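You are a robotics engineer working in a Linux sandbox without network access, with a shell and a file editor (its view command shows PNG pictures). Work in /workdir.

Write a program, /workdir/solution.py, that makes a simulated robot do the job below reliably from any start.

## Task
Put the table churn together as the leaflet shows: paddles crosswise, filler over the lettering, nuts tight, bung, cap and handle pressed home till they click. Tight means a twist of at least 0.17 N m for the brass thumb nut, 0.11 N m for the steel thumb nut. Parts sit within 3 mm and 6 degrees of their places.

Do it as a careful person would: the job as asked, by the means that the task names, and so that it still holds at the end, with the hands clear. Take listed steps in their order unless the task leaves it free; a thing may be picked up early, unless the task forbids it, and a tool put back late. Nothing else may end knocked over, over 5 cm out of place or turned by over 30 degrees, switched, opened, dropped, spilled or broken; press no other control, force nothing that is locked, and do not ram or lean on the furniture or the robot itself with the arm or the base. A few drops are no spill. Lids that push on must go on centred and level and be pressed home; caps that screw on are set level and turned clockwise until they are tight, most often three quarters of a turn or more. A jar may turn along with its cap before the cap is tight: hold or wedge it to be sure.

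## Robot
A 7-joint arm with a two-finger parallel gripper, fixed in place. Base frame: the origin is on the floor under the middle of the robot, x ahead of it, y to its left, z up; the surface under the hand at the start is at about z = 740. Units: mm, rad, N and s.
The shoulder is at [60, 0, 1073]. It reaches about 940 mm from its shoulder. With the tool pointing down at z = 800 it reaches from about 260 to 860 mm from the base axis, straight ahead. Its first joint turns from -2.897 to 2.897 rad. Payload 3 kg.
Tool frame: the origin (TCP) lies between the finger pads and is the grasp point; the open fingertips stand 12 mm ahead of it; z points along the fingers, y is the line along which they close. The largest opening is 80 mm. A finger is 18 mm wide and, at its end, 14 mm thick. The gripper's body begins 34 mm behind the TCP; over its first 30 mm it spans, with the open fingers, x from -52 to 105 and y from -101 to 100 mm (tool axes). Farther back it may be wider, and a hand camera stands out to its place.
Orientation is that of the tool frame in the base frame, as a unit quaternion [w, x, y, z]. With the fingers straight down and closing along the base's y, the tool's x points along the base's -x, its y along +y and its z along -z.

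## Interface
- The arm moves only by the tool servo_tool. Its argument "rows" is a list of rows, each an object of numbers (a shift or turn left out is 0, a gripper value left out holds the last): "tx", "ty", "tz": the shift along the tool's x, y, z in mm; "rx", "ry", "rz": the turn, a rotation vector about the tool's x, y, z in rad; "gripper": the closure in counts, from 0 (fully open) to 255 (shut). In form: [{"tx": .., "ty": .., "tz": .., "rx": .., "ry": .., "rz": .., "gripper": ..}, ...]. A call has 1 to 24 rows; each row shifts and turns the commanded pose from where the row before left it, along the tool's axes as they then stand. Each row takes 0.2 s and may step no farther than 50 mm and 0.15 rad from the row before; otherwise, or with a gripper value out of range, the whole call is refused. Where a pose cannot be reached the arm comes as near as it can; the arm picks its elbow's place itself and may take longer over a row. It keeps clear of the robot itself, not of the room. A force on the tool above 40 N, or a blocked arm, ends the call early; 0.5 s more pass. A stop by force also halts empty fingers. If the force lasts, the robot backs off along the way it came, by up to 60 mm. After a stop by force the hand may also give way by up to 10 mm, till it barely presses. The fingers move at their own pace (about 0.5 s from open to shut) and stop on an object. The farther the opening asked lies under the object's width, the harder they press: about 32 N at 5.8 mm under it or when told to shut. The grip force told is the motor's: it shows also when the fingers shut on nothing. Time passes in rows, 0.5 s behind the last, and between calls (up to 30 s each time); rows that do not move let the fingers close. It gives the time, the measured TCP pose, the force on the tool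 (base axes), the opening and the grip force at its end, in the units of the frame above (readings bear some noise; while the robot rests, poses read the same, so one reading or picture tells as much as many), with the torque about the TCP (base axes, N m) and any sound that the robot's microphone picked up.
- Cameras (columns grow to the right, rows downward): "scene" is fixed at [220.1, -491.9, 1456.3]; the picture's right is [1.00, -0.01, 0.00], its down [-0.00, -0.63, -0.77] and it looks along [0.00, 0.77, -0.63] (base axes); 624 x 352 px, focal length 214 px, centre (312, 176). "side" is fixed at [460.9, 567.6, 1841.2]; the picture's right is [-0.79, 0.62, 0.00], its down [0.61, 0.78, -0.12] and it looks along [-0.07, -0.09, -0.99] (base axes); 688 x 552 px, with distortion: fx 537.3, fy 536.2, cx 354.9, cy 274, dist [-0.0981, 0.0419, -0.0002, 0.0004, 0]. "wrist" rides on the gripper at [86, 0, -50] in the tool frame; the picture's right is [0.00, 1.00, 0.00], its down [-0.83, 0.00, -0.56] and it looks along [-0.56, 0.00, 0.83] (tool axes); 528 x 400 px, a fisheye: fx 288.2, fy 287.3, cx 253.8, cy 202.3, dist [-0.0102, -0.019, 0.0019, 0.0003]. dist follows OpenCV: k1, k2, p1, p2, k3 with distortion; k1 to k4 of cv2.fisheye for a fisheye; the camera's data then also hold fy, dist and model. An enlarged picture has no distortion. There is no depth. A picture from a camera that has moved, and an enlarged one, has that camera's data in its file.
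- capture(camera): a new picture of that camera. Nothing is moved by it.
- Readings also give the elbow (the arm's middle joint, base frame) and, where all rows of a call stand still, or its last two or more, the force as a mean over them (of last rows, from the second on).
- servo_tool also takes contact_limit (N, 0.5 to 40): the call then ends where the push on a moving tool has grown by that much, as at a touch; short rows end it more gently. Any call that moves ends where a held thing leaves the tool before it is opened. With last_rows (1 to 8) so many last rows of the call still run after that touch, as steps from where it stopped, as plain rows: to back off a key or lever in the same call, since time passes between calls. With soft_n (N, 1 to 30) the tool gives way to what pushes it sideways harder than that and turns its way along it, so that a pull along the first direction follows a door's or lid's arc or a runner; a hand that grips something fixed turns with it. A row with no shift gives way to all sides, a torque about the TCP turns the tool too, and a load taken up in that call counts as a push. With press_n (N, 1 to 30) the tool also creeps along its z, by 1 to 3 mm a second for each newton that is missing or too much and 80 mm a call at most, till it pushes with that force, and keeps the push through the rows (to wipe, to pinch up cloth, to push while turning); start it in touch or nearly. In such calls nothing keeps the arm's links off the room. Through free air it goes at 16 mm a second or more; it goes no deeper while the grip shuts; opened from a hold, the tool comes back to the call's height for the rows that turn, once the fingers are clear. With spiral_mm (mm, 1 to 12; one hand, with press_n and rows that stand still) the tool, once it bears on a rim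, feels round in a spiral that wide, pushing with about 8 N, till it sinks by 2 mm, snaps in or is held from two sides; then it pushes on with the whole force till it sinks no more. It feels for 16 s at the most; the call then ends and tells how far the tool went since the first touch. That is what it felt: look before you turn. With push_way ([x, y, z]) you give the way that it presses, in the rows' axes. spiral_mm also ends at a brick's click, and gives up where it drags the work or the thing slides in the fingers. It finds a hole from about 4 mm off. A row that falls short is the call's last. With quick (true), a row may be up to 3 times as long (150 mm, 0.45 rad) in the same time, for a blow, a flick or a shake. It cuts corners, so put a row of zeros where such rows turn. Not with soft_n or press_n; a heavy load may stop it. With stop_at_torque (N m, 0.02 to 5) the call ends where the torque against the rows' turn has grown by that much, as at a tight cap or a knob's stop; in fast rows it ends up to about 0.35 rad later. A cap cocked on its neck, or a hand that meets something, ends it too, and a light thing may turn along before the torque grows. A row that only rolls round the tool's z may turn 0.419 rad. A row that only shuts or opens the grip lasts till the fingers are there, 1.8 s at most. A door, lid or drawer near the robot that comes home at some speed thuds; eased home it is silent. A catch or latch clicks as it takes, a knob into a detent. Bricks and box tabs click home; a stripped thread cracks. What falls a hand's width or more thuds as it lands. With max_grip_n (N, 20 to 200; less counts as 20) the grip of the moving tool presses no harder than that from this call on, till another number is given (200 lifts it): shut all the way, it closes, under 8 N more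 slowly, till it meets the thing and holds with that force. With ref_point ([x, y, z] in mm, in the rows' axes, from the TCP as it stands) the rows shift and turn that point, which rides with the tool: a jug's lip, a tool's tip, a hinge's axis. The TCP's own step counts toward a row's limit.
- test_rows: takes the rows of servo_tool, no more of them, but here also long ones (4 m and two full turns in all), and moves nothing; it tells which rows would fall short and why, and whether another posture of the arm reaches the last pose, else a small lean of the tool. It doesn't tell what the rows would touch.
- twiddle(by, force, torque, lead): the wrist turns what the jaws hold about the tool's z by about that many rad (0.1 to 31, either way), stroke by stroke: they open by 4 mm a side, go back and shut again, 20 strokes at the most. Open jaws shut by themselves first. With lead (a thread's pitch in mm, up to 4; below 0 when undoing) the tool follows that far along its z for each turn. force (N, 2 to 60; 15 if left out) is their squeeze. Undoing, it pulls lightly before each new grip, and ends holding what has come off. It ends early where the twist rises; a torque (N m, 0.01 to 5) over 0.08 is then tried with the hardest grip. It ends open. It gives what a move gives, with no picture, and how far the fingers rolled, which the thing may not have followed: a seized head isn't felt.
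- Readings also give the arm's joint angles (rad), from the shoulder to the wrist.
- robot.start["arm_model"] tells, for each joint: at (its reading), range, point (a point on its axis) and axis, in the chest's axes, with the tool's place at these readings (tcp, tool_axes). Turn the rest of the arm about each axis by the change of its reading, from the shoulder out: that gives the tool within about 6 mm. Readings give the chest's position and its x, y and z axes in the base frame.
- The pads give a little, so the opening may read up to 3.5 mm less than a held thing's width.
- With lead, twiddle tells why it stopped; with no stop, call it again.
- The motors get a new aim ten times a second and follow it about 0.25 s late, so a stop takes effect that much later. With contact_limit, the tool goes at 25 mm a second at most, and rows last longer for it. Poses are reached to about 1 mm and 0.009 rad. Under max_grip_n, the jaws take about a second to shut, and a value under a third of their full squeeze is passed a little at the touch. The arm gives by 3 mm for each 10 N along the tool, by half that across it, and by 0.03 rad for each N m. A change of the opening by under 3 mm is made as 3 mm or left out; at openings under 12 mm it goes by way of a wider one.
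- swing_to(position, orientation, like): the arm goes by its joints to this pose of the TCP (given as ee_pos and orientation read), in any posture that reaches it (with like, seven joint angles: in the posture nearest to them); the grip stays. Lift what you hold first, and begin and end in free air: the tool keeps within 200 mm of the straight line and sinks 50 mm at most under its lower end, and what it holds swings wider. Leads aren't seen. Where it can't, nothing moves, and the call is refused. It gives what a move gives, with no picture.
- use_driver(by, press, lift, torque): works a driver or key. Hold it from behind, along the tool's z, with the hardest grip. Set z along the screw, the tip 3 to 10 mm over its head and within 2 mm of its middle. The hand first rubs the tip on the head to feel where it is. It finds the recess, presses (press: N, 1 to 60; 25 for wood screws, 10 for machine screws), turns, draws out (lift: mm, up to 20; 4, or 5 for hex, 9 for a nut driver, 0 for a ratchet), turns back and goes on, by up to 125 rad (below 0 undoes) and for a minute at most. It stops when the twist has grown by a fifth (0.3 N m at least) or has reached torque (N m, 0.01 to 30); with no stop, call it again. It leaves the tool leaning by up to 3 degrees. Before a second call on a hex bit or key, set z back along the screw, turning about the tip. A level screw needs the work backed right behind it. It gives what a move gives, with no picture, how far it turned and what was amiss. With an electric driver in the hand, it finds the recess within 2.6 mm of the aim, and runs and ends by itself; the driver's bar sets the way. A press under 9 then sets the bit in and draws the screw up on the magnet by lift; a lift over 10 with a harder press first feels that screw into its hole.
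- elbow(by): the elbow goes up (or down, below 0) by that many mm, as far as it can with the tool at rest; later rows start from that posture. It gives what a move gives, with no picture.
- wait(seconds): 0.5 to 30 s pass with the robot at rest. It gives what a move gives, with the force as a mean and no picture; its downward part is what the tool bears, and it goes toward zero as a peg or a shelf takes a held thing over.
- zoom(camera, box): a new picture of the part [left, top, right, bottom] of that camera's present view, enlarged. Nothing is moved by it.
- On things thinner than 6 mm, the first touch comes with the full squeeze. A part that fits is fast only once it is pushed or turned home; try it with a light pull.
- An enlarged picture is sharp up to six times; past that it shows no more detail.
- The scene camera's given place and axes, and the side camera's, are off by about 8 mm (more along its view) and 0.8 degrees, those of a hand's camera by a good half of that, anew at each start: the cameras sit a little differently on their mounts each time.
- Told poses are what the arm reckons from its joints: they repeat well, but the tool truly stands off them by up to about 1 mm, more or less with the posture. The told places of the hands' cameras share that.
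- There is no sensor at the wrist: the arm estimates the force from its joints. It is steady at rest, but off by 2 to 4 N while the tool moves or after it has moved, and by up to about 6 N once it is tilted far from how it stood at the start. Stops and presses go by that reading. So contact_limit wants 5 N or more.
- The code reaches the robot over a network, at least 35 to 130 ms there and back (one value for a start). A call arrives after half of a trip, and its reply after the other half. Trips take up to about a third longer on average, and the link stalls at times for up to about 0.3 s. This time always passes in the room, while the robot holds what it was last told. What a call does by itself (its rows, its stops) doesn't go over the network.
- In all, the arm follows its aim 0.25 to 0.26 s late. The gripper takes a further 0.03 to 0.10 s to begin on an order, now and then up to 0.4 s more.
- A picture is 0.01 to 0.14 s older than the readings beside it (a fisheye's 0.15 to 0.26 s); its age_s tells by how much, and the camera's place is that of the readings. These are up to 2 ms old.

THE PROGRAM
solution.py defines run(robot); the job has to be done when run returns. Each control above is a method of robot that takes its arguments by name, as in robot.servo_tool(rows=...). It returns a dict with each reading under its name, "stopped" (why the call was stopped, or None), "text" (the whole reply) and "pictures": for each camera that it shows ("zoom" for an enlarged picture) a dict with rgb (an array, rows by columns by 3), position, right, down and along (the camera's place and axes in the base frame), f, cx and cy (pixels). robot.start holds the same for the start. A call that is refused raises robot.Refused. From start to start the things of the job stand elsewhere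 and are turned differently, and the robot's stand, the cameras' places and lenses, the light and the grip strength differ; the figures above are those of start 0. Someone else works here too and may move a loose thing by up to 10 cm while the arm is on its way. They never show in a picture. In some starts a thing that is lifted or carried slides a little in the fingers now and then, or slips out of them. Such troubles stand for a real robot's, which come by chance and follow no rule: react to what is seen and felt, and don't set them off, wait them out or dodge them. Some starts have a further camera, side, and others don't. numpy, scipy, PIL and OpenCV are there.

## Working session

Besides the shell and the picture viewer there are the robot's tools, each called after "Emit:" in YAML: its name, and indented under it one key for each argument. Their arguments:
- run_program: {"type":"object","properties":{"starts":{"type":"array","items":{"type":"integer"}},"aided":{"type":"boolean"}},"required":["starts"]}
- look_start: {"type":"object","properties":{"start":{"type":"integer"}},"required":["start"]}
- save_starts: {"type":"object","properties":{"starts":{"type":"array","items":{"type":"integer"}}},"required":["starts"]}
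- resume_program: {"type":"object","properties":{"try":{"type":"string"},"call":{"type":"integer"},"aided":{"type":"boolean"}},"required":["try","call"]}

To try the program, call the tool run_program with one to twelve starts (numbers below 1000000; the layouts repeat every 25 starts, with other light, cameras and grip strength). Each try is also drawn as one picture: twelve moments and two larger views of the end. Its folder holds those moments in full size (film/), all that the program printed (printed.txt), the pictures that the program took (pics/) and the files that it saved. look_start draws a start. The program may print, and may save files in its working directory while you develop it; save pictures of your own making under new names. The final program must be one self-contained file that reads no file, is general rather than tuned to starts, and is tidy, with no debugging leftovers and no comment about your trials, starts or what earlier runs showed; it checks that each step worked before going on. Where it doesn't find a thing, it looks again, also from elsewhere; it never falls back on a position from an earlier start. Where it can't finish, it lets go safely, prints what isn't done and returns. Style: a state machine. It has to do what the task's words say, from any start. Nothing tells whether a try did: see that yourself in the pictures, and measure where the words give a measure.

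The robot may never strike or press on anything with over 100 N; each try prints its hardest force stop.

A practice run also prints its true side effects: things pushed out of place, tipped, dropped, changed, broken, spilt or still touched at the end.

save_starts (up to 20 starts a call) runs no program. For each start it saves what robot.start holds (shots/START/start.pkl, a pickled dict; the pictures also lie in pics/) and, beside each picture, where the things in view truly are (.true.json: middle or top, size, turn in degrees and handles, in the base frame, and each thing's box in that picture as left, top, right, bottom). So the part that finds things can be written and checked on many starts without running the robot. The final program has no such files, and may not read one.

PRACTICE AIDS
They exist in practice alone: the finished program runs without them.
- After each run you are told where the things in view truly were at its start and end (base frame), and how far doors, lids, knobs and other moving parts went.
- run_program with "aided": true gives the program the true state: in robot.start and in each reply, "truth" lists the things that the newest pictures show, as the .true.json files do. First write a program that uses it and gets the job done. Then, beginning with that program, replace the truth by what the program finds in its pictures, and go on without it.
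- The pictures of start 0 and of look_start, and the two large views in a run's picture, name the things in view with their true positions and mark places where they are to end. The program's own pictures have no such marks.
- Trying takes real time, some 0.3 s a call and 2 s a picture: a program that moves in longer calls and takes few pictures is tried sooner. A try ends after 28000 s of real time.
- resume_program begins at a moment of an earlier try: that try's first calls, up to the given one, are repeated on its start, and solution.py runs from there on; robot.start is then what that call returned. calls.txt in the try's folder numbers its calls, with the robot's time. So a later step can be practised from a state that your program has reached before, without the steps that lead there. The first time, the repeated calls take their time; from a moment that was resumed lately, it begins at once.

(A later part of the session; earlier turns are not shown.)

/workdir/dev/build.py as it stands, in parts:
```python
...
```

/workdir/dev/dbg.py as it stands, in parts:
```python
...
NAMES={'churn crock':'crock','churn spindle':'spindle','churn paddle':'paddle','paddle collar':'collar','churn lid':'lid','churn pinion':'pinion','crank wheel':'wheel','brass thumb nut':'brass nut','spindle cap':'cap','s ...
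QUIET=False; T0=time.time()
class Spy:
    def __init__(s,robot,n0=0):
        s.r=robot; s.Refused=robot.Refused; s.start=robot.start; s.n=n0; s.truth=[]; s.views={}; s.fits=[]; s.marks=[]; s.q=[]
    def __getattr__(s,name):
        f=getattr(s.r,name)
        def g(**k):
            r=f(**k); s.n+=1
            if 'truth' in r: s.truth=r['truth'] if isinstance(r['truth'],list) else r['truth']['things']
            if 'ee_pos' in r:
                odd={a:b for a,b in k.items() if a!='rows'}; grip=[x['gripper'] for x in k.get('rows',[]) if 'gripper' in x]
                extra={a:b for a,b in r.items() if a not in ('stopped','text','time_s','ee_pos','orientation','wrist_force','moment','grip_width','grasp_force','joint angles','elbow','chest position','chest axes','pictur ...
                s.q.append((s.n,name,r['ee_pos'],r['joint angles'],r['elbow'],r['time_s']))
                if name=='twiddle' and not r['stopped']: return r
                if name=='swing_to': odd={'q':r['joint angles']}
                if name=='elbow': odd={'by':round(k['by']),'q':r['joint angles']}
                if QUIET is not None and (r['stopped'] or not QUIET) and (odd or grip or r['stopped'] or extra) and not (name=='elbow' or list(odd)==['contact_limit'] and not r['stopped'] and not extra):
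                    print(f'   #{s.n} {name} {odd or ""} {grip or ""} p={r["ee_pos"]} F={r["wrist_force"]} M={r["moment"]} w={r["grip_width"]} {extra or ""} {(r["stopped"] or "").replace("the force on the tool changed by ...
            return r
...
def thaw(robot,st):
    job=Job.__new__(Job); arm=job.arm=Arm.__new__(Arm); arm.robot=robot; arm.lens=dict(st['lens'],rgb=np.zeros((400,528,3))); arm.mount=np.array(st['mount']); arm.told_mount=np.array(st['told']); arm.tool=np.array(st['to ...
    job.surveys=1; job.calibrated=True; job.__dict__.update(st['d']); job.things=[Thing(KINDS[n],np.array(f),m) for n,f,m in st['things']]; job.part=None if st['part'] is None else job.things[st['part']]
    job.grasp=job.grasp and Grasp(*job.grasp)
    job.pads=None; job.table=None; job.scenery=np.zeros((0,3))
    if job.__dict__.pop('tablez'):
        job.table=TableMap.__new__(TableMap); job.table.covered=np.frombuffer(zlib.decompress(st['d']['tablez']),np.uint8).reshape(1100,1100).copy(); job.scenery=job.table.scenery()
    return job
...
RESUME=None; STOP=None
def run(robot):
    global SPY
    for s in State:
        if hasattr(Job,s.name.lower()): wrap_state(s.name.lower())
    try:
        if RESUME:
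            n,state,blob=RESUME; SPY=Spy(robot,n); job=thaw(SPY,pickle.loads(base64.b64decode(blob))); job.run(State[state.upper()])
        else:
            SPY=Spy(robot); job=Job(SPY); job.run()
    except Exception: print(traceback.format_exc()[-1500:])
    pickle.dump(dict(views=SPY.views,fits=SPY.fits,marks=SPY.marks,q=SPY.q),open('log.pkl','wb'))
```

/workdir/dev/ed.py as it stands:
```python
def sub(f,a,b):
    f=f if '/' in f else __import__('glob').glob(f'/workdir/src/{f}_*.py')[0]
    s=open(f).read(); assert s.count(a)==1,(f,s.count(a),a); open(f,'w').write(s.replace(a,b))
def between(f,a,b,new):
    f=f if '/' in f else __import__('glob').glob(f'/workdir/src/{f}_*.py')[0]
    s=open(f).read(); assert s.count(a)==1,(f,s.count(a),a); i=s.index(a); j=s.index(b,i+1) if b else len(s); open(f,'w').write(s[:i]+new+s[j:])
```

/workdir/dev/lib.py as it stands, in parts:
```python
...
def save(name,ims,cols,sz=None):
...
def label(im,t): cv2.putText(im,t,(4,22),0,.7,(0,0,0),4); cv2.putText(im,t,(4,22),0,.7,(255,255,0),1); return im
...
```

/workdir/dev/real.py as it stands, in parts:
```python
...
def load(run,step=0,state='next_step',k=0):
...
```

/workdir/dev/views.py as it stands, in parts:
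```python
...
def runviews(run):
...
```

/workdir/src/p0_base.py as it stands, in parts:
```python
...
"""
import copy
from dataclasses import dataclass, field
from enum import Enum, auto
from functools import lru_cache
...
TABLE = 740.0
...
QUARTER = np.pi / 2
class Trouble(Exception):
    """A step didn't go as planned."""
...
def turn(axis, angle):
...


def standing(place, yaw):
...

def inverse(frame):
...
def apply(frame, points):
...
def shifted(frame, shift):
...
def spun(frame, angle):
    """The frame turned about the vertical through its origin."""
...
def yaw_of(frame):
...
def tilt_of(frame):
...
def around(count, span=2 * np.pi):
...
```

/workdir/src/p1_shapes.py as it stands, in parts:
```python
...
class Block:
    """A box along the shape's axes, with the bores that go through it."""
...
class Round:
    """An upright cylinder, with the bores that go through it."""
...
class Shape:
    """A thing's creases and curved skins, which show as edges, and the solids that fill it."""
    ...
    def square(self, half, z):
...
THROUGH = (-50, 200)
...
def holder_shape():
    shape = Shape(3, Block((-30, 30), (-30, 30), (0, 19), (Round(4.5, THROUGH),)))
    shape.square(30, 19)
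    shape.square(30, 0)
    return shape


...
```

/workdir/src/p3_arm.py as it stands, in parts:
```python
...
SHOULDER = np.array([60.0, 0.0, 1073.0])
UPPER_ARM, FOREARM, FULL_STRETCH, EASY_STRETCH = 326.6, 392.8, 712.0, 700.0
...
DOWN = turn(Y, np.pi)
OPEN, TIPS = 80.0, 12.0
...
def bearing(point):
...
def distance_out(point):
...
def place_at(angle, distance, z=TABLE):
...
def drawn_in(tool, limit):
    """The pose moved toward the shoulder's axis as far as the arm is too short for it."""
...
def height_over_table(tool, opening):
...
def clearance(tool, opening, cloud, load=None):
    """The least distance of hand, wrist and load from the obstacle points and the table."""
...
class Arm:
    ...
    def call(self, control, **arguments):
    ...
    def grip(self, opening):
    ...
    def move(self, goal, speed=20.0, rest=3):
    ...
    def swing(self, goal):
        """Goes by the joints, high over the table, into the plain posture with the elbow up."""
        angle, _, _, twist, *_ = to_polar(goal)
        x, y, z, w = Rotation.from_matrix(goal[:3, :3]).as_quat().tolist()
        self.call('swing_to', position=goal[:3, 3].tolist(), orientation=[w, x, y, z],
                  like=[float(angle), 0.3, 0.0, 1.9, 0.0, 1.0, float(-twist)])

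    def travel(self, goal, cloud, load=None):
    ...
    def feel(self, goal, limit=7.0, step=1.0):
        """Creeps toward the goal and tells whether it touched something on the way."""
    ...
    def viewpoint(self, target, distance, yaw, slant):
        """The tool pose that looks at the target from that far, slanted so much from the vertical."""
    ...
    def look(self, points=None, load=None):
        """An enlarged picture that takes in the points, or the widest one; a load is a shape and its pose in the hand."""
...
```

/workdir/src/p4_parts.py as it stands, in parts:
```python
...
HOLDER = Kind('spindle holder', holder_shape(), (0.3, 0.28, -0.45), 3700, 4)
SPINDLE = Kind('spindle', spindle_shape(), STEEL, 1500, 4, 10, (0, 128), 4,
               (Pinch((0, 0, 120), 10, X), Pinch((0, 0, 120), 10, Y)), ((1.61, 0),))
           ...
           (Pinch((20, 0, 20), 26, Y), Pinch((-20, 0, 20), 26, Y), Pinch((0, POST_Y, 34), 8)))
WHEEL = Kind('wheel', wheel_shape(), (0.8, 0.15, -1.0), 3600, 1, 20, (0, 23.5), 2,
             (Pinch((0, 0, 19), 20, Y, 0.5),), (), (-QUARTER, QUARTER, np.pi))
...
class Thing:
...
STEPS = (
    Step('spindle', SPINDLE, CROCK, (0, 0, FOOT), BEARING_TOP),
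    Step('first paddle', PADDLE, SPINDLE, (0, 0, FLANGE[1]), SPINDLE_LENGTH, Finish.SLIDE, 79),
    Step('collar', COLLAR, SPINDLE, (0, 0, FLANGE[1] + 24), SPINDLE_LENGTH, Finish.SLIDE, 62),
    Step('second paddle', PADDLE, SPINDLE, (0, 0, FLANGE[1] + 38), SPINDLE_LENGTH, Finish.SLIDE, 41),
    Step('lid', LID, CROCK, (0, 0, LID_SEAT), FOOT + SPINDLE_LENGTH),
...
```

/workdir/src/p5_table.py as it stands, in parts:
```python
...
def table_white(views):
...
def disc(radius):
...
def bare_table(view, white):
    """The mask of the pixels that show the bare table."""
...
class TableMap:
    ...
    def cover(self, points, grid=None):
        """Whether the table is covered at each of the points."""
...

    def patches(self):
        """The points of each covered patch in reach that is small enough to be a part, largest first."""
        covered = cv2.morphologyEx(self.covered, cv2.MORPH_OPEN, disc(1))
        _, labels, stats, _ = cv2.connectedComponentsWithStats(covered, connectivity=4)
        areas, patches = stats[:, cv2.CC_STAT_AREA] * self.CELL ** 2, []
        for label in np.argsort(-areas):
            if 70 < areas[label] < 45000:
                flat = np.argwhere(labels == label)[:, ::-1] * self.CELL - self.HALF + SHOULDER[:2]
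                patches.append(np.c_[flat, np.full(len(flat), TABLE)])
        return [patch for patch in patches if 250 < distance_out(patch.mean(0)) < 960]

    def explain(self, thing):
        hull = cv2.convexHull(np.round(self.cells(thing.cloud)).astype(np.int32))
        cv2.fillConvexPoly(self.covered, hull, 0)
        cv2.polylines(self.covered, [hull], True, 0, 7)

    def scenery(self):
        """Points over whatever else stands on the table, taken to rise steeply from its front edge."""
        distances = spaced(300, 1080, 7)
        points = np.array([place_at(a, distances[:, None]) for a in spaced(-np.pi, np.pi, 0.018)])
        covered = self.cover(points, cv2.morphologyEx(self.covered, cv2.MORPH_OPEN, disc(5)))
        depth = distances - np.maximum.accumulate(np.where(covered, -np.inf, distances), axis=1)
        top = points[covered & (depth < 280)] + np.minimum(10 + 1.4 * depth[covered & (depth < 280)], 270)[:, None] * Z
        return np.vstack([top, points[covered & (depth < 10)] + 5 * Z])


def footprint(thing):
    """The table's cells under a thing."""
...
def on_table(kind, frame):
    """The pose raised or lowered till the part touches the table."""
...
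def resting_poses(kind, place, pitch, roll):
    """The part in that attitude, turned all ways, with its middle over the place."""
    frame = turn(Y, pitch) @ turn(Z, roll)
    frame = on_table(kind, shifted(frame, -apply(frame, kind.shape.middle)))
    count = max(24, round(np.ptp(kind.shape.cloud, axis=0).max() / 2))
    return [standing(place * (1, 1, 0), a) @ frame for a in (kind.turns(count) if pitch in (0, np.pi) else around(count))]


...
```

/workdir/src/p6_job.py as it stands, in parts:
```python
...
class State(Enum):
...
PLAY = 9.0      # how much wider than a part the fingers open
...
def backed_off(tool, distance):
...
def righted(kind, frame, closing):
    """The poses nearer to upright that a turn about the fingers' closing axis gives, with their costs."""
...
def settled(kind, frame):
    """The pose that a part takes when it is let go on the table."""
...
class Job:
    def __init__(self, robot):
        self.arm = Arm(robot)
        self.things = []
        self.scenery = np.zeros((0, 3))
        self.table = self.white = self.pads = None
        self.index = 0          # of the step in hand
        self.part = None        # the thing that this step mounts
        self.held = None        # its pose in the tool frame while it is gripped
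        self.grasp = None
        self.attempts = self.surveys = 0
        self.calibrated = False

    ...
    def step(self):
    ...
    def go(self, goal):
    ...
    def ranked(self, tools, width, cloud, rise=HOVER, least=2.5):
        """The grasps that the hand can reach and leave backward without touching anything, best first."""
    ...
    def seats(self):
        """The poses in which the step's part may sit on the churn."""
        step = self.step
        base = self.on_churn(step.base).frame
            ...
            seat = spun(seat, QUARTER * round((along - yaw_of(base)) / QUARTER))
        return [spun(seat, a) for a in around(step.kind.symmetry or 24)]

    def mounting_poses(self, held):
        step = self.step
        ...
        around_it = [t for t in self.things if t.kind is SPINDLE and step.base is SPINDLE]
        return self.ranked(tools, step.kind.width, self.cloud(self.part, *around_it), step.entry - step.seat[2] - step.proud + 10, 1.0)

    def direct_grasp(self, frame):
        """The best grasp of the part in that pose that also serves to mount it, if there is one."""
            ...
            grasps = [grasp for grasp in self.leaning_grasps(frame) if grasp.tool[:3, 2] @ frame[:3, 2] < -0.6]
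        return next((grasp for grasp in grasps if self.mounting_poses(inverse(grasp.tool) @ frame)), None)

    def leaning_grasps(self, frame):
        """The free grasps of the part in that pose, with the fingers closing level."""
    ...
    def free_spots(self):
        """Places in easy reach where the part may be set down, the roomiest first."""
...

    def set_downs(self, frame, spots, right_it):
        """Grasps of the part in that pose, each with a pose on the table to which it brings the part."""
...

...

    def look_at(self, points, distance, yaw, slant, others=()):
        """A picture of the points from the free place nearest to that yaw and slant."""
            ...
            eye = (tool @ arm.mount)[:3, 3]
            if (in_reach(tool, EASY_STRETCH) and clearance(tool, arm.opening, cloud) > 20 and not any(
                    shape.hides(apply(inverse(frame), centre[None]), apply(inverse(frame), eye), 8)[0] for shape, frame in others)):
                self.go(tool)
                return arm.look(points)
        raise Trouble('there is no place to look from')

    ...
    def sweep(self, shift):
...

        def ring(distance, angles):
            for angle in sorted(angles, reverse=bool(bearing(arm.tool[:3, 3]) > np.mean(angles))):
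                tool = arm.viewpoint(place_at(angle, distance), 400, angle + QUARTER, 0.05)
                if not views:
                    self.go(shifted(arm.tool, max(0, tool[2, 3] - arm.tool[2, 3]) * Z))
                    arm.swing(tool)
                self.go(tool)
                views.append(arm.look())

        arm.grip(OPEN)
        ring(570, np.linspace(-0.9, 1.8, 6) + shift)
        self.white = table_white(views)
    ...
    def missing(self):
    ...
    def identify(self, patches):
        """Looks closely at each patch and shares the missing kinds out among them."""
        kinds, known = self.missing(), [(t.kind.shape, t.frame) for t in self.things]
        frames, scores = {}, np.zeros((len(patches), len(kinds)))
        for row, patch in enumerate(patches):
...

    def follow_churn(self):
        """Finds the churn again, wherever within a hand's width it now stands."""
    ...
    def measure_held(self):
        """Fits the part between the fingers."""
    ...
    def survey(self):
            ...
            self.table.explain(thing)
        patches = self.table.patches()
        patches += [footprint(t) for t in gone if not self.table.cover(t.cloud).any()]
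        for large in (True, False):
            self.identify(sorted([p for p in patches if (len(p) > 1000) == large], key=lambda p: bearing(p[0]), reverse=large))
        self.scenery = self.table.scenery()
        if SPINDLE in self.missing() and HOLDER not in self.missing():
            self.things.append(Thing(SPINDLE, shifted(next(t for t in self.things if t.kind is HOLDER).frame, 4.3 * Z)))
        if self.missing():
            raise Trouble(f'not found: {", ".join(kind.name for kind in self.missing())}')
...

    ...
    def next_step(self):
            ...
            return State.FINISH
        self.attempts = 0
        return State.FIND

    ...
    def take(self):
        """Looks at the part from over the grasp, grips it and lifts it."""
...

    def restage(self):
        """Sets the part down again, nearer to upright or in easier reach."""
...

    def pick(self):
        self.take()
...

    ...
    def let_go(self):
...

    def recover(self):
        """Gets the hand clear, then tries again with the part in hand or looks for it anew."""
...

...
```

```bash
cd /workdir; for s in 1 3 5; do echo S$s; grep "patch#\|^spindle:\|fit#" runs/025_start$s/printed.txt | uniq | cut -c1-190 | head -16; done; ls runs/025_start3/*.png runs/025_start5/*.png runs/025_start1/*.png
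python3 - <<'EOF'
import cv2,glob,numpy as np
ims=[]
for s in (1,3,5):
    f=sorted(glob.glob(f'/workdir/runs/025_start{s}/map*.png'))[1]
    im=cv2.imread(f)[100:750,450:1050]; ims.append(im)
cv2.imwrite('/workdir/pics/m.png',np.hstack(ims))
EOF
```

```text
S1
   fit#5 other 0.68 [ 437.59 -426.99 1045.38] yaw 39.0 tilt 148.4 (0.2s)
   patch#29 A=6528 [493. 606.] ('spindle holder', 11) [ 0.24  0.27 -0.36] spindle holder=0.48/t0.0 paddle=0.21/t0.0 wheel=0.12/t0.0 1.5s
spindle: not found: pinion
   fit#68 other 0.69 [-167.58  523.19 1046.14] yaw -159.6 tilt 148.4 (0.1s)
   fit#94 crock 0.82 [503.76 380.3  740.53] yaw 148.4 tilt 0.0 (0.2s)
   patch#97 A=260 [561. 428.] ('brass thumb nut', 51) [ 0.07  0.12 -1.05] pinion=0.27/t1.6 1.4s
   patch#100 A=1236 [444. 622.] ('churn pinion', 8) [ 0.31  0.69 -0.81] pinion=0.53/t0.0 1.4s
   fit#110 crock 0.67 [500.14 382.07 740.67] yaw 148.5 tilt 0.0 (0.3s)
S3
   fit#5 other 0.68 [ 432.28 -427.96 1059.55] yaw 38.4 tilt 148.7 (0.2s)
   patch#30 A=4476 [404. 570.] ('spindle holder', 4) [ 0.24  0.25 -0.38] spindle holder=0.48/t0.0 handle=0.21/t0.0 paddle=0.17/t0.0 2.0s
   patch#33 A=5544 [637. 651.] ('brass thumb nut', 217) [ 0.07  0.19 -0.16] paddle=0.28/t0.0 spindle holder=0.19/t0.0 wheel=0.14/t0.0 1.6s
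   patch#48 A=324 [416. 214.] ('churn crock', 87) [0.01 0.03 0.  ] handle=0.14/t1.4 bung=0.13/t0.0 steel nut=0.13/t0.0 0.9s
   patch#55 A=124 [409. 291.] ('churn crock', 72) [ 0.02  0.04 -0.07] steel nut=0.18/t0.0 cap=0.15/t0.0 brass nut=0.14/t0.0 0.2s
   patch#58 A=1688 [592. 577.] ('spindle cap', 141) [ 0.21  0.08 -0.36] bung=0.30/t0.0 steel nut=0.27/t0.0 cap=0.27/t0.0 1.6s
spindle: not found: brass nut
   fit#80 other 0.69 [-162.69  521.41 1059.59] yaw -158.7 tilt 148.9 (0.2s)
   fit#109 crock 0.81 [477.93 274.74 740.5 ] yaw 2.1 tilt 0.0 (0.2s)
   patch#112 A=1600 [582. 584.] ('spindle cap', 138) [ 0.22  0.06 -0.38] brass nut=0.23/t1.6 0.6s
   patch#114 A=1748 [518. 647.] ('spindle holder', 139) [ 0.47  0.04 -0.8 ] brass nut=0.22/t1.5 0.7s
   patch#117 A=204 [523. 698.] ('churn paddle', 140) [ 0.01 -0.01  0.06] brass nut=0.11/t1.6 0.6s
spindle: not found: brass nut
spindle: swing_to was refused: it found no way there; nothing moved
S5
   fit#5 other 0.81 [ 439.16 -426.24 1054.18] yaw 40.0 tilt 148.8 (0.2s)
   patch#30 A=4660 [395. 492.] ('spindle holder', 6) [ 0.14  0.1  -0.44] handle=0.29/t0.0 spindle holder=0.26/t0.0 paddle=0.18/t0.0 2.2s
spindle: not found: spindle holder, spindle
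   fit#73 other 0.78 [-169.19  522.81 1053.79] yaw -160.1 tilt 148.5 (0.2s)
   fit#100 crock 0.78 [629.77 349.3  739.5 ] yaw 123.0 tilt 0.0 (0.2s)
   patch#103 A=4480 [395. 487.] ('spindle holder', 4) [ 0.21  0.25 -0.29] spindle holder=0.23/t0.0 spindle=0.22/t1.6 1.6s
spindle: not found: spindle holder, spindle
spindle: swing_to was refused: it found no way there; nothing moved
runs/025_start1/film.png
runs/025_start1/map0037.png
runs/025_start1/map0060.png
runs/025_start1/map0094.png
runs/025_start1/map0100.png
runs/025_start3/film.png
runs/025_start3/map0042.png
runs/025_start3/map0072.png
runs/025_start3/map0109.png
runs/025_start3/map0117.png
runs/025_start5/film.png
runs/025_start5/map0038.png
runs/025_start5/map0065.png
runs/025_start5/map0103.png
```

View /workdir/pics/m.png

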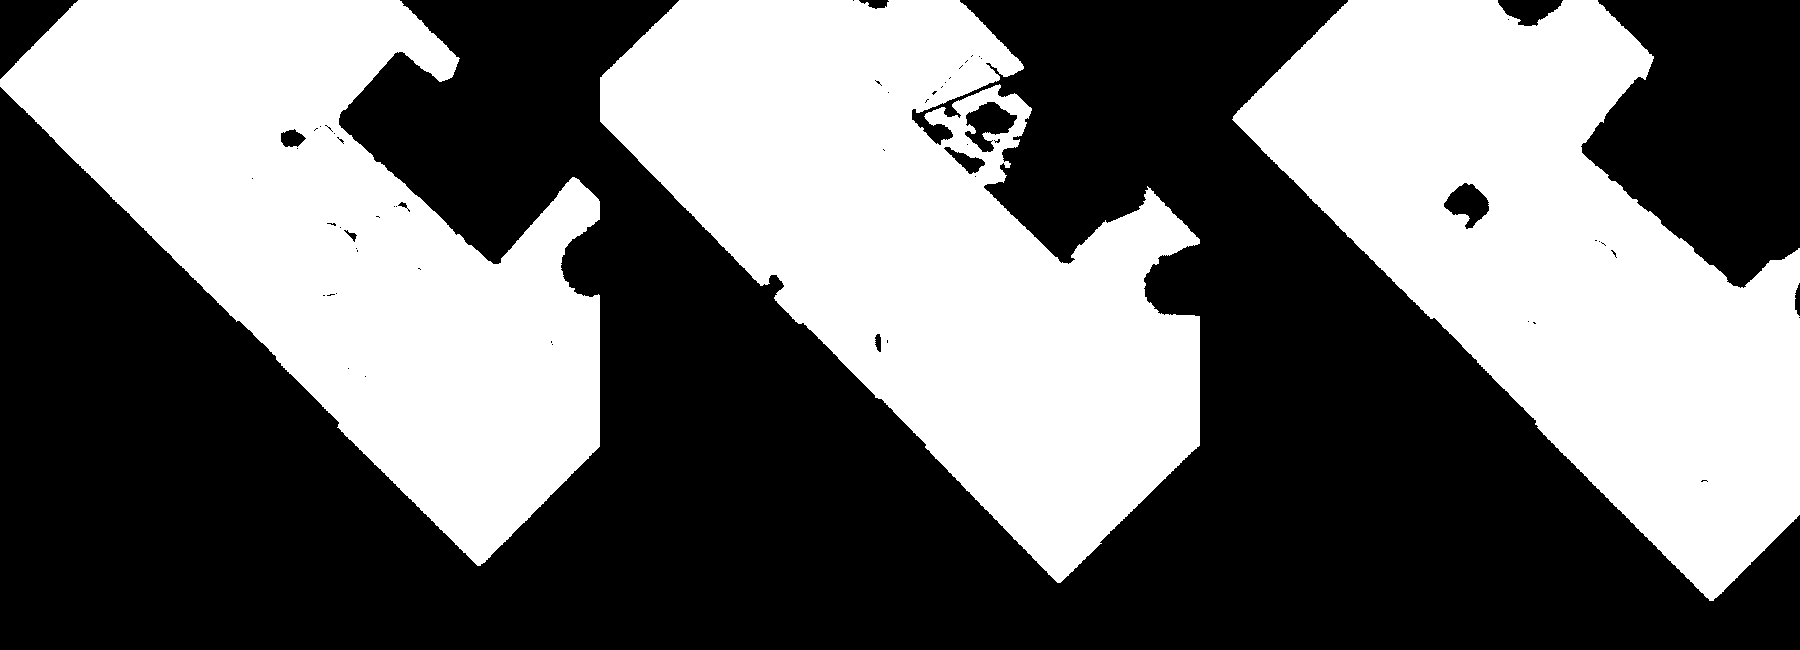

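```bash
cd /workdir/dev; cat > w2.py <<'EOF'
from views import *
V,D=runviews('025_start3'); ns=sorted(D['views'])[:12]; W=table_white([V[n] for n in ns[:6]])
ims=[]
for n in ns[2:4]+ns[7:9]:
    v=V[n]; b=bare_table(v,W); im=np.uint8(v.image).copy(); im[cv2.morphologyEx(b,cv2.MORPH_GRADIENT,disc(1))>0]=(255,0,255); ims.append(label(im,str(n)))
for f in ('025_start5/p0030.jpg','025_start5/p0103.jpg','025_start4/p0030.jpg','025_start1/p0029.jpg'): ims.append(cv2.imread('/workdir/runs/'+f)[...,::-1])
save('../pics/m.png',ims,4,450)
EOF
python3 w2.py
```

```text
(no output)
```

View /workdir/pics/m.png

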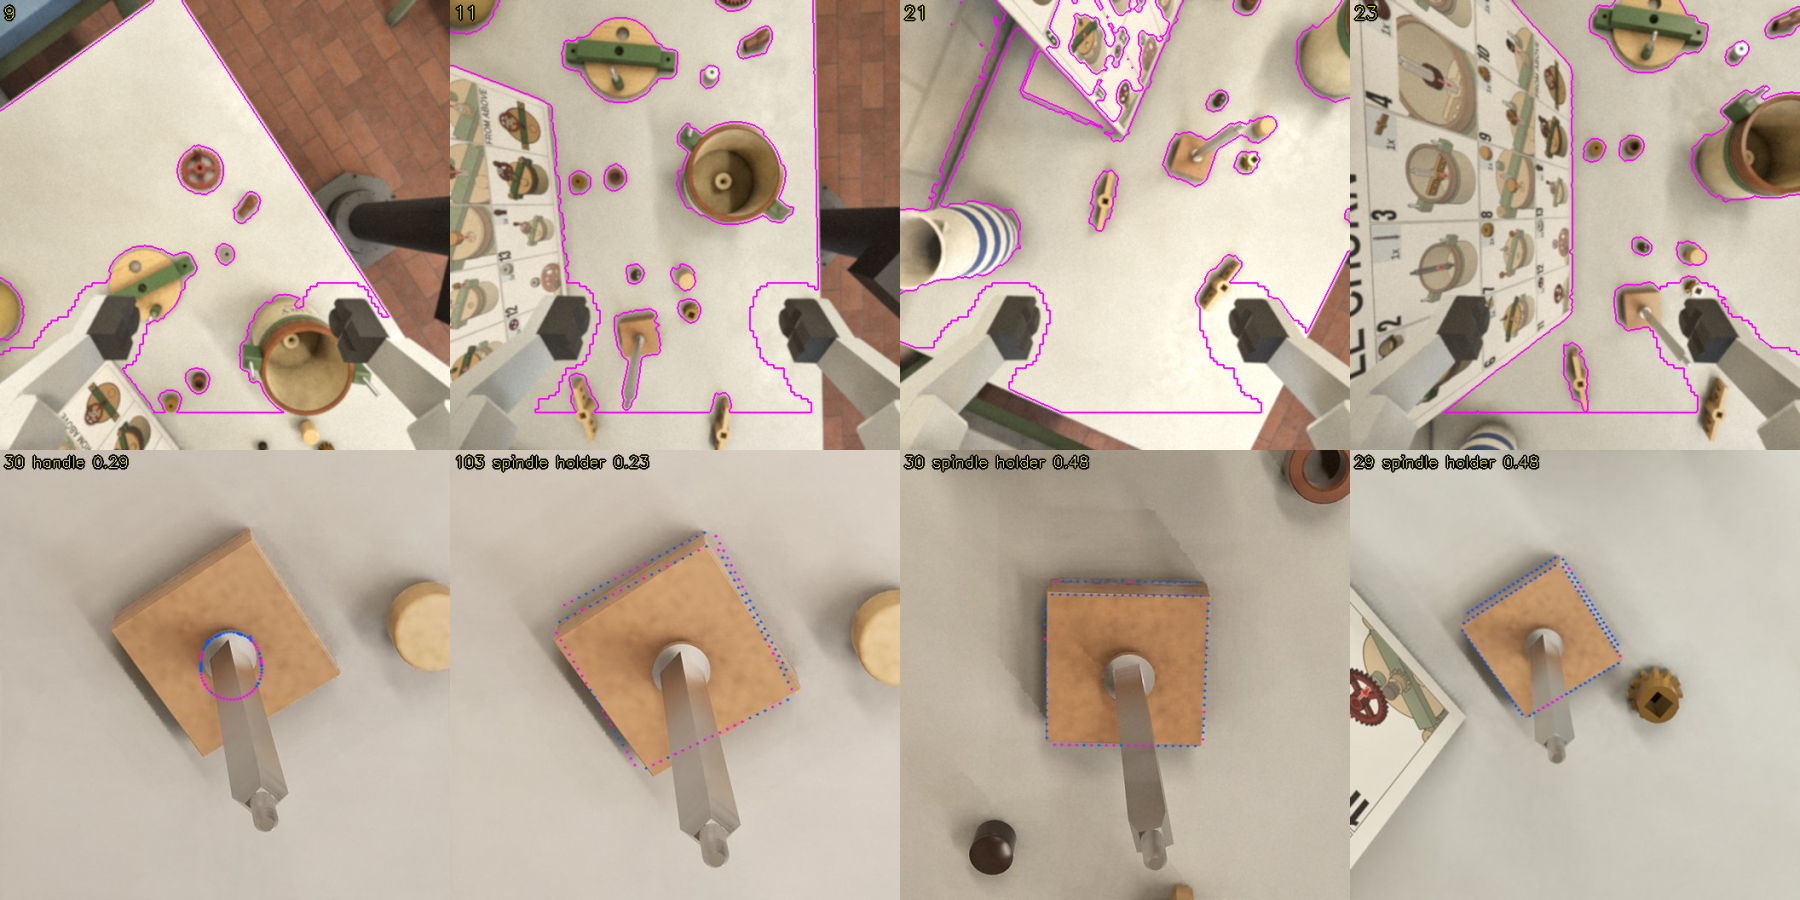

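```bash
cd /workdir/dev; ls ../runs/025_start6 | grep -v "jpg$"; cat > e8.py <<'EOF'
from ed import *
sub('p1','''    shape = Shape(3, Block((-30, 30), (-30, 30), (0, 19), (Round(4.5, THROUGH),)))
    shape.square(30, 19)''','''    shape = Shape(3, Block((-30, 30), (-30, 30), (0, 18), (Round(4.5, THROUGH),)))
    shape.square(30, 18)''')
sub('p4','3600, 1, 20, (0, 23.5), 2','3600, 1, 20, (0, 22), 2')
sub('p5','count = max(24, round(np.ptp(kind.shape.cloud, axis=0).max() / 2))','count = max(24, round(np.ptp(kind.shape.cloud, axis=0).max() * (0.6 if kind.symmetry < 2 else 1.2)))')
between('p5','    def patches(self):','    def explain','''    def patches(self, at_edges=False):
        """The points of each covered patch in reach that is small enough to be a part; at_edges adds bumps on larger ones."""
        covered = cv2.morphologyEx(self.covered, cv2.MORPH_OPEN, disc(1))
        if at_edges:
            covered = cv2.morphologyEx(covered & ~cv2.morphologyEx(covered, cv2.MORPH_OPEN, disc(38)), cv2.MORPH_OPEN, disc(3))
        _, labels, stats, _ = cv2.connectedComponentsWithStats(covered, connectivity=4)
        areas, patches = stats[:, cv2.CC_STAT_AREA] * self.CELL ** 2, []
        for label in np.flatnonzero((70 < areas) & (areas < 45000)):
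            flat = np.argwhere(labels == label)[:, ::-1] * self.CELL - self.HALF + SHOULDER[:2]
            patches.append(np.c_[flat, np.full(len(flat), TABLE)])
        return sorted((p for p in patches if 250 < distance_out(p.mean(0)) < 960), key=lambda p: bearing(p[0]))

''')
sub('p5','''        covered = self.cover(points, cv2.morphologyEx(self.covered, cv2.MORPH_OPEN, disc(5)))
''','''        grid = self.covered
        for operation, radius in ((cv2.MORPH_OPEN, 2), (cv2.MORPH_CLOSE, 12), (cv2.MORPH_OPEN, 6)):
            grid = cv2.morphologyEx(grid, operation, disc(radius))
        covered = self.cover(points, grid)
''')
sub('p6','''        patches = self.table.patches()
        patches += [footprint(t) for t in gone if not self.table.cover(t.cloud).any()]
        for large in (True, False):
            self.identify(sorted([p for p in patches if (len(p) > 1000) == large], key=lambda p: bearing(p[0]), reverse=large))
''','''        self.identify([patch for patch in self.table.patches()[::-1] if len(patch) > 1000])
        self.identify(self.table.patches() + [footprint(t) for t in gone if not self.table.cover(t.cloud).any()])
        self.identify(self.table.patches(at_edges=True)[::-1])
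''')
sub('p6','''        self.scenery = self.table.scenery()
        if SPINDLE in self.missing() and HOLDER not in self.missing():
            self.things.append(Thing(SPINDLE, shifted(next(t for t in self.things if t.kind is HOLDER).frame, 4.3 * Z)))
''','''        self.scenery = self.table.scenery()
        if SPINDLE in self.missing() and HOLDER not in self.missing():
            self.things.append(Thing(SPINDLE, shifted(next(t for t in self.things if t.kind is HOLDER).frame, 4.3 * Z)))
''')
sub('p6','''        kinds, known = self.missing(), [(t.kind.shape, t.frame) for t in self.things]
''','''        kinds = [kind for kind in self.missing() if kind is not SPINDLE or self.calibrated]
        known = [(t.kind.shape, t.frame) for t in self.things]
''')
sub('p6','''                tool = arm.viewpoint(place_at(angle, distance), 400, angle + QUARTER, 0.05)
                if not views:
                    self.go(shifted(arm.tool, max(0, tool[2, 3] - arm.tool[2, 3]) * Z))
                    arm.swing(tool)
                self.go(tool)
                views.append(arm.look())

        arm.grip(OPEN)
''','''                self.go(stand(distance, angle))
                views.append(arm.look())

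        arm.grip(OPEN)
        first = stand(570, bearing(arm.tool[:3, 3]))
        arm.move(drawn_in(shifted(arm.tool, max(0, first[2, 3] - arm.tool[2, 3]) * Z), FULL_STRETCH), speed=42, rest=1)
        arm.swing(first)
''')
sub('p6','''        def ring(distance, angles):''','''        def stand(distance, angle):
            return arm.viewpoint(place_at(angle, distance), 400, angle + QUARTER, 0.05)

        def ring(distance, angles):''')
sub('p3','''        self.call('swing_to', position=goal[:3, 3].tolist(), orientation=[w, x, y, z],
                  like=[float(angle), 0.3, 0.0, 1.9, 0.0, 1.0, float(-twist)])
''','''        with suppress(Trouble):
            self.call('swing_to', position=goal[:3, 3].tolist(), orientation=[w, x, y, z],
                      like=[float(angle), 0.3, 0.0, 1.9, 0.0, 1.0, float(-twist)])
''')
sub('p3','into the plain posture with the elbow up."""','into the plain posture with the elbow up, if there is a way."""')
sub('p0','import copy\n','import copy\nfrom contextlib import suppress\n')
sub('p6','''        return [spun(seat, a) for a in around(step.kind.symmetry or 24)]
''','''        if step.kind is WHEEL:
            return [spun(seat, side * a - QUARTER) for side in (-1, 1) for a in (0.45, 0.6)]
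        return [spun(seat, a) for a in around(step.kind.symmetry or 24)]
''')
sub('p6','''    def mounting_poses(self, held):''','''    def mounting_poses(self, held, least=0.5):''')
sub('p6','step.proud + 10, 1.0)','step.proud + 10, least)')
sub('p6','self.mounting_poses(inverse(grasp.tool) @ frame)), None)','self.mounting_poses(inverse(grasp.tool) @ frame, 1.5)), None)')
between('p6','    def set_downs(self','    def look_at','''    def landings(self, attitude, held, width, spots):
        """Poses on the table in which the hand can leave a part that it holds in that attitude."""
        kind, cloud = self.part.kind, self.cloud(self.part)
        centred = on_table(kind, shifted(attitude, -apply(attitude, kind.shape.middle)))
        for spot in spots:
            tools = [standing((*spot[:2], 3), a) @ centred @ inverse(held) for a in around(12)]
            for end in self.ranked(tools, width, cloud, 25)[:4]:
                yield shifted(end.tool @ held, -3 * Z)

    def set_downs(self, frame, spots, right_it):
        """Grasps of the part in that pose, each with a pose on the table to which it brings the part."""
        kind, options = self.part.kind, []
        for grasp in self.leaning_grasps(frame):
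            for tipped, cost in righted(kind, frame, grasp.tool[:3, 1]) if right_it else [(frame, 0)]:
                tool = on_table(kind, tipped) @ inverse(frame) @ grasp.tool
                if height_over_table(tool, OPEN) > -1 and tilt_of(tool @ DOWN) < 1.0:
                    options.append((cost + grasp.cost + 30 * tilt_of(tool @ DOWN) ** 2, grasp, tipped))
        for _, grasp, tipped in sorted(options, key=lambda option: option[0])[:4]:
            for end in self.landings(tipped, inverse(grasp.tool) @ frame, grasp.width, spots):
                yield grasp, end

    def plan_restaging(self):
        """A grasp and a new pose on the table: nearer to upright, or else one from which that can be had."""
        kind, frame, spots = self.part.kind, self.part.frame, self.free_spots()[:10]
        for grasp, end in self.set_downs(frame, spots, True):
            if tilt_of(end) > 0.5 or self.direct_grasp(settled(kind, end)):
                return grasp, end
        for grasp, end in islice(self.set_downs(frame, spots, False), 16):
            if self.direct_grasp(end) or tilt_of(end) > 0.5 and next(self.set_downs(end, spots[:3], True), None):
                return grasp, end
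        raise Trouble('there is no way to take the part')

''')
sub('p6','''clearance(tool, arm.opening, cloud) > 20 and not any(''','''clearance(tool, arm.opening, cloud, self.load()) > 20 and not any(''')
sub('p6','''                return arm.look(points)
        raise''','''                return arm.look(points, None if self.held is None else (self.part.kind.shape, self.held))
        raise''')
between('p6','    def restage(self):','    def pick(self)','''    def put_down(self, end):
        """Sets the held part on the table in that pose and backs off."""
        arm, part = self.arm, self.part
        self.go(shifted(end @ inverse(self.held), 30 * Z))
        if self.measure_held() and part.kind.symmetry == 0:
            end = end @ turn(Z, yaw_of(inverse(end) @ arm.tool @ self.held))
        tool = end @ inverse(self.held)
        arm.move(shifted(tool, max(8, 5 - height_over_table(tool, arm.opening)) * Z), speed=10)
        arm.feel(shifted(tool, -6 * Z), 5)
        arm.move(shifted(arm.tool, 1.2 * Z), rest=2)
        self.let_go()
        part.frame = settled(part.kind, part.frame)
        arm.move(backed_off(arm.tool, 25), speed=8, rest=0)
        arm.move(shifted(arm.tool, 30 * Z), rest=0)

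    def put_back(self):
        """Sets the held part down as it was taken up, on a free spot."""
        end = next(self.landings(self.part.frame, self.held, self.grasp.width, self.free_spots()), None)
        if end is None:
            raise Trouble('there is no room to set the part down')
        self.put_down(end)

    def restage(self):
        """Sets the part down again, nearer to upright or in easier reach."""
        self.grasp, end = self.plan_restaging()
        self.take()
        self.put_down(end)
        self.moves += 1
        if self.moves > 8:
            raise Trouble('the part does not come to stand well')
        return State.FIND

''')
sub('p6','self.attempts = self.surveys = 0','self.attempts = self.moves = self.surveys = 0')
sub('p6','''        self.attempts = 0
        return State.FIND''','''        self.attempts = self.moves = 0
        return State.FIND''')
between('p6','    def recover(self):','def run(robot)','''    def get_clear(self):
        """Lifts the hand, with the part if the fingers still hold it, and else with them open."""
        arm = self.arm
        arm.call('wait', seconds=1.5)
        if self.held is None or abs(arm.opening - self.grasp.width) > 5:
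            self.held = None
            arm.grip(max(arm.opening, self.grasp.width + PLAY if self.grasp else 0))
        arm.move(drawn_in(shifted(arm.tool, np.clip(TABLE + 260 - arm.tool[2, 3], 0, 100) * Z), FULL_STRETCH), speed=10, rest=0)

    def recover(self):
        """Gets the hand clear, then tries again with the part in hand or on the churn, or looks for it anew."""
        self.attempts += 1
        if self.attempts > 7:
            return State.FINISH
        self.get_clear()
        if self.held is not None or self.part and self.part.mounted:
            self.follow_churn()
        if self.held is not None and self.attempts % 3:
            return State.MOUNT
        if self.held is not None:
            self.put_back()
            return State.FIND
        if self.part and self.part.mounted:
            return State.SECURE
        if self.part in self.things:
            self.things.remove(self.part)
        return State.SURVEY

    def finish(self):
        """Leaves the hand empty and clear of everything, and tells what is not done."""
        with suppress(Trouble):
            self.get_clear()
            if self.held is not None:
                self.put_back()
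                self.get_clear()
        undone = [step.name for step in STEPS[self.index:]]
        print(f'Not done: {", ".join(undone)}.' if undone else 'The churn is put together.')
        return State.END


''')
sub('p6','''        self.attempts = self.moves = 0
        return State.FIND''','''        self.attempts, self.moves, self.part = 0, 0, None
        return State.FIND''')
D='/workdir/dev/dbg.py'
sub(D,'QUIET=False; T0=time.time()','''QUIET=False; T0=time.time()
import builtins, re
LOG=open('log.txt','w'); BRIEF=[]
def print(*a):
    s=' '.join(map(str,a)); LOG.write(s+'\\n'); LOG.flush()
    if not s.startswith((' ','==')): BRIEF.append(f'#{SPY.n} '+s.replace('a move was stopped: stopped in row','row').replace('; the commanded pose is now the measured one','')[-900 if 'Trace' in s else 0:][:900 if 'Trace' in s else 110])''')
sub(D,"and 'mean' not in a and not a.startswith('stopped')","and 'mean' not in a and not a.startswith('stop')")
sub(D,"    pickle.dump(dict(views","    builtins.print('\\n'.join(BRIEF[-8:]),f'wall={time.time()-T0:.0f}')\n    pickle.dump(dict(views")
sub(D,"job.surveys=1;","job.surveys=1; job.moves=0;")
EOF
python3 e8.py; python3 real.py 025_start1 025_start2 025_start4 025_start6
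```

```text
calls.txt
film
film.png
log.pkl
map0041.png
map0067.png
pics
printed.txt
solution.py
025_start1 ['first paddle r=431 w24 0/0.4>-0/0.2 t0.0', 'lid r=830 w8 23/-0.4>23/0.3 t0.0', 'second brass nut r=708 w22 6/2.7>6/0.5 t0.0', 'wheel r=705 w20 6/1.6>6/0.6 t0.0', 'handle r=546 w21 29/2.1>-57/-1.1 t0.0']
025_start2 ['second paddle r=811 w24 17/0.3>17/0.6 t0.0', 'lid r=838 w8 -40/3.1>-40/1.6 t0.0', 'FAIL cap r=769 grasps=0 spots=71 mountable=True', 'handle r=673 w21 -11/-0.9>-11/0.3 t1.5', 'handle r=620 w21 29/0.3>-56/-1.3 t0.0']
025_start4 ['collar r=548 w25.8 -17/0.4>-17/0.3 t0.0', 'handle r=560 w21 29/1.5>-57/1.4 t0.0']
025_start6 ['handle r=468 w21 -40/-0.3>45/0.7 t0.0']
```

```bash
cd /workdir/dev; python3 build.py dbg.py
```

```text
1901 lines
```

Emit:
run_program:
  starts: [3,4,6]
  aided: true

```text
start 3: the program ran to its end; ended at 2937 s after 869 calls; force stops 0; side effects: none; picture: runs/026_start3/film.png
truly, at the start (base frame, mm): churn crock middle [479.0, 274.0, 804.0], turned 3.0 degrees; churn spindle middle [402.0, 563.0, 821.0], turned -25.0 degrees; churn paddle middle [183.0, 595.0, 752.0], turned 123.0 degrees; churn paddle middle [387.0, 730.0, 752.0], turned 148.0 degrees; paddle collar middle [618.0, 387.0, 747.0], turned -94.0 degrees; churn lid middle [742.0, 234.0, 767.0], turned 37.0 degrees; churn pinion middle [366.0, 475.0, 750.0], turned -68.0 degrees; crank wheel middle [684.0, 18.0, 760.0], turned -72.0 degrees; brass thumb nut middle [659.0, 435.0, 747.0], turned -21.0 degrees; brass thumb nut middle [214.0, 328.0, 747.0], turned -101.0 degrees; spindle cap middle [481.0, 491.0, 748.0], turned -129.0 degrees; steel thumb nut middle [613.0, 153.0, 746.0], turned -75.0 degrees; crank handle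 middle [593.0, 65.0, 750.0], turned 64.0 degrees; filler bung middle [411.0, 437.0, 752.0], turned -57.0 degrees
truly, at the end (base frame, mm): churn crock middle [469.0, 263.0, 804.0], turned 12.0 degrees; churn spindle middle [470.0, 264.0, 824.0], turned 19.0 degrees; churn paddle middle [470.0, 264.0, 782.0], turned 20.0 degrees; churn paddle middle [470.0, 264.0, 820.0], turned 109.0 degrees; paddle collar middle [469.0, 263.0, 801.0], turned -94.0 degrees; churn lid middle [469.0, 263.0, 869.0], turned 12.0 degrees; churn pinion middle [366.0, 475.0, 750.0], turned -68.0 degrees; crank wheel middle [684.0, 18.0, 760.0], turned -72.0 degrees; brass thumb nut middle [393.0, 247.0, 859.0], turned 162.0 degrees; brass thumb nut middle [545.0, 280.0, 864.0], turned 176.0 degrees; spindle cap middle [481.0, 491.0, 748.0], turned -129.0 degrees; steel thumb nut middle [613.0, 153.0, 746.0], turned -75.0 degrees; crank handle middle [593.0, 65.0, 750.0], turned 64.0 degrees; filler bung middle [411.0, 437.0, 752.0], turned -57.0 degrees; table churn leaflet middle [700.0, 588.0, 873.0], turned -43.0 degrees; spindle holder middle [405.0, 566.0, 749.0], turned -40.0 degrees
#530 second brass nut: the nut was not turned: the grip shut on nothing
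#586 second brass nut: the nut does not get tight
#642 second brass nut: the nut does not get tight
#698 second brass nut: the nut does not get tight
#754 second brass nut: the nut does not get tight
#810 second brass nut: the nut does not get tight
#866 second brass nut: the nut does not get tight
#869 Not done: second brass nut, bung, pinion, cap, wheel, steel nut, handle. wall=4723

start 4: the program ran to its end; ended at 691 s after 309 calls; force stops 1, the hardest at 40 N; side effects: none; picture: runs/026_start4/film.png
truly, at the start (base frame, mm): churn crock middle [382.0, 421.0, 804.0], turned -41.0 degrees; churn spindle middle [314.0, 600.0, 821.0], turned -54.0 degrees; churn paddle middle [250.0, 739.0, 752.0], turned 95.0 degrees; churn paddle middle [159.0, 479.0, 752.0], turned -57.0 degrees; paddle collar middle [281.0, 505.0, 747.0], turned -150.0 degrees; churn lid middle [688.0, 249.0, 767.0], turned -109.0 degrees; churn pinion middle [583.0, 413.0, 750.0], turned 66.0 degrees; crank wheel middle [537.0, 124.0, 760.0], turned -27.0 degrees; brass thumb nut middle [97.0, 597.0, 747.0], turned 13.0 degrees; brass thumb nut middle [537.0, 281.0, 747.0], turned 112.0 degrees; spindle cap middle [337.0, 699.0, 748.0], turned -172.0 degrees; steel thumb nut middle [368.0, 196.0, 746.0], turned -158.0 degrees; crank handle middle [614.0, 79.0, 750.0], turned 91.0 degrees; filler bung middle [253.0, 394.0, 752.0], turned 139.0 degrees
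truly, at the end (base frame, mm): churn crock middle [382.0, 421.0, 804.0], turned -41.0 degrees; churn spindle middle [380.0, 425.0, 824.0], turned -128.0 degrees; churn paddle middle [380.0, 424.0, 820.0], turned 56.0 degrees; churn paddle middle [382.0, 422.0, 782.0], turned -39.0 degrees; paddle collar middle [380.0, 424.0, 801.0], turned -169.0 degrees; churn lid middle [734.0, 255.0, 767.0], turned -139.0 degrees; churn pinion middle [583.0, 413.0, 750.0], turned 66.0 degrees; crank wheel middle [537.0, 124.0, 760.0], turned -27.0 degrees; brass thumb nut middle [97.0, 597.0, 747.0], turned 13.0 degrees; brass thumb nut middle [537.0, 281.0, 747.0], turned 112.0 degrees; spindle cap middle [337.0, 699.0, 748.0], turned -172.0 degrees; steel thumb nut middle [368.0, 196.0, 746.0], turned -158.0 degrees; crank handle middle [614.0, 79.0, 750.0], turned 91.0 degrees; filler bung middle [253.0, 394.0, 752.0], turned 139.0 degrees; cooler lid middle [973.0, 365.0, 819.0], turned -45.0 degrees; dairy cooler middle [973.0, 365.0, 775.0], turned -45.0 degrees
#271 lid: the churn is not found
#275 lid: the churn is not found
#279 lid: the churn is not found
#283 lid: the churn is not found
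#287 lid: the churn is not found
#291 lid: the churn is not found
#295 lid: the churn is not found
#309 Not done: lid, first brass nut, second brass nut, bung, pinion, cap, wheel, steel nut, handle. wall=826

start 6: the program ran to its end; ended at 1736 s after 664 calls; force stops 0; side effects: none; picture: runs/026_start6/film.png
truly, at the start (base frame, mm): churn crock middle [425.0, 477.0, 804.0], turned 24.0 degrees; churn spindle middle [315.0, 613.0, 821.0], turned -40.0 degrees; churn paddle middle [69.0, 646.0, 752.0], turned -160.0 degrees; churn paddle middle [199.0, 459.0, 752.0], turned -112.0 degrees; paddle collar middle [291.0, 391.0, 747.0], turned 159.0 degrees; churn lid middle [750.0, 291.0, 767.0], turned 70.0 degrees; churn pinion middle [87.0, 536.0, 750.0], turned -87.0 degrees; crank wheel middle [545.0, 333.0, 760.0], turned -18.0 degrees; brass thumb nut middle [247.0, 654.0, 747.0], turned 97.0 degrees; brass thumb nut middle [280.0, 537.0, 747.0], turned -99.0 degrees; spindle cap middle [193.0, 557.0, 748.0], turned -138.0 degrees; steel thumb nut middle [436.0, 274.0, 746.0], turned -123.0 degrees; crank handle middle [537.0, 111.0, 750.0], turned 174.0 degrees; filler bung middle [373.0, 283.0, 752.0], turned -165.0 degrees
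truly, at the end (base frame, mm): churn crock middle [417.0, 473.0, 804.0], turned 15.0 degrees; churn spindle middle [417.0, 473.0, 824.0], turned -64.0 degrees; churn paddle middle [417.0, 473.0, 820.0], turned 121.0 degrees; churn paddle middle [417.0, 474.0, 782.0], turned -154.0 degrees; paddle collar middle [417.0, 474.0, 801.0], turned -179.0 degrees; churn lid middle [417.0, 473.0, 867.0], turned 14.0 degrees; churn pinion middle [417.0, 474.0, 872.0], turned -64.0 degrees; crank wheel middle [405.0, 517.0, 882.0], turned -46.0 degrees; brass thumb nut middle [341.0, 454.0, 859.0], turned -27.0 degrees; brass thumb nut middle [492.0, 493.0, 859.0], turned 166.0 degrees; spindle cap middle [417.0, 473.0, 897.0], turned -170.0 degrees; steel thumb nut middle [405.0, 518.0, 889.0], turned -54.0 degrees; crank handle middle [424.0, 498.0, 907.0], turned 124.0 degrees; filler bung middle [426.0, 437.0, 852.0], turned -134.0 degrees; table churn leaflet middle [613.0, 672.0, 873.0], turned -40.0 degrees; spindle holder middle [318.0, 615.0, 749.0], turned -55.0 degrees
#207 lid: the part does not go on
#229 lid: the part does not go on
#234 lid: the seat is out of reach
#632 handle: the churn is not where it was seen
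#664 The churn is put together. wall=2612
```

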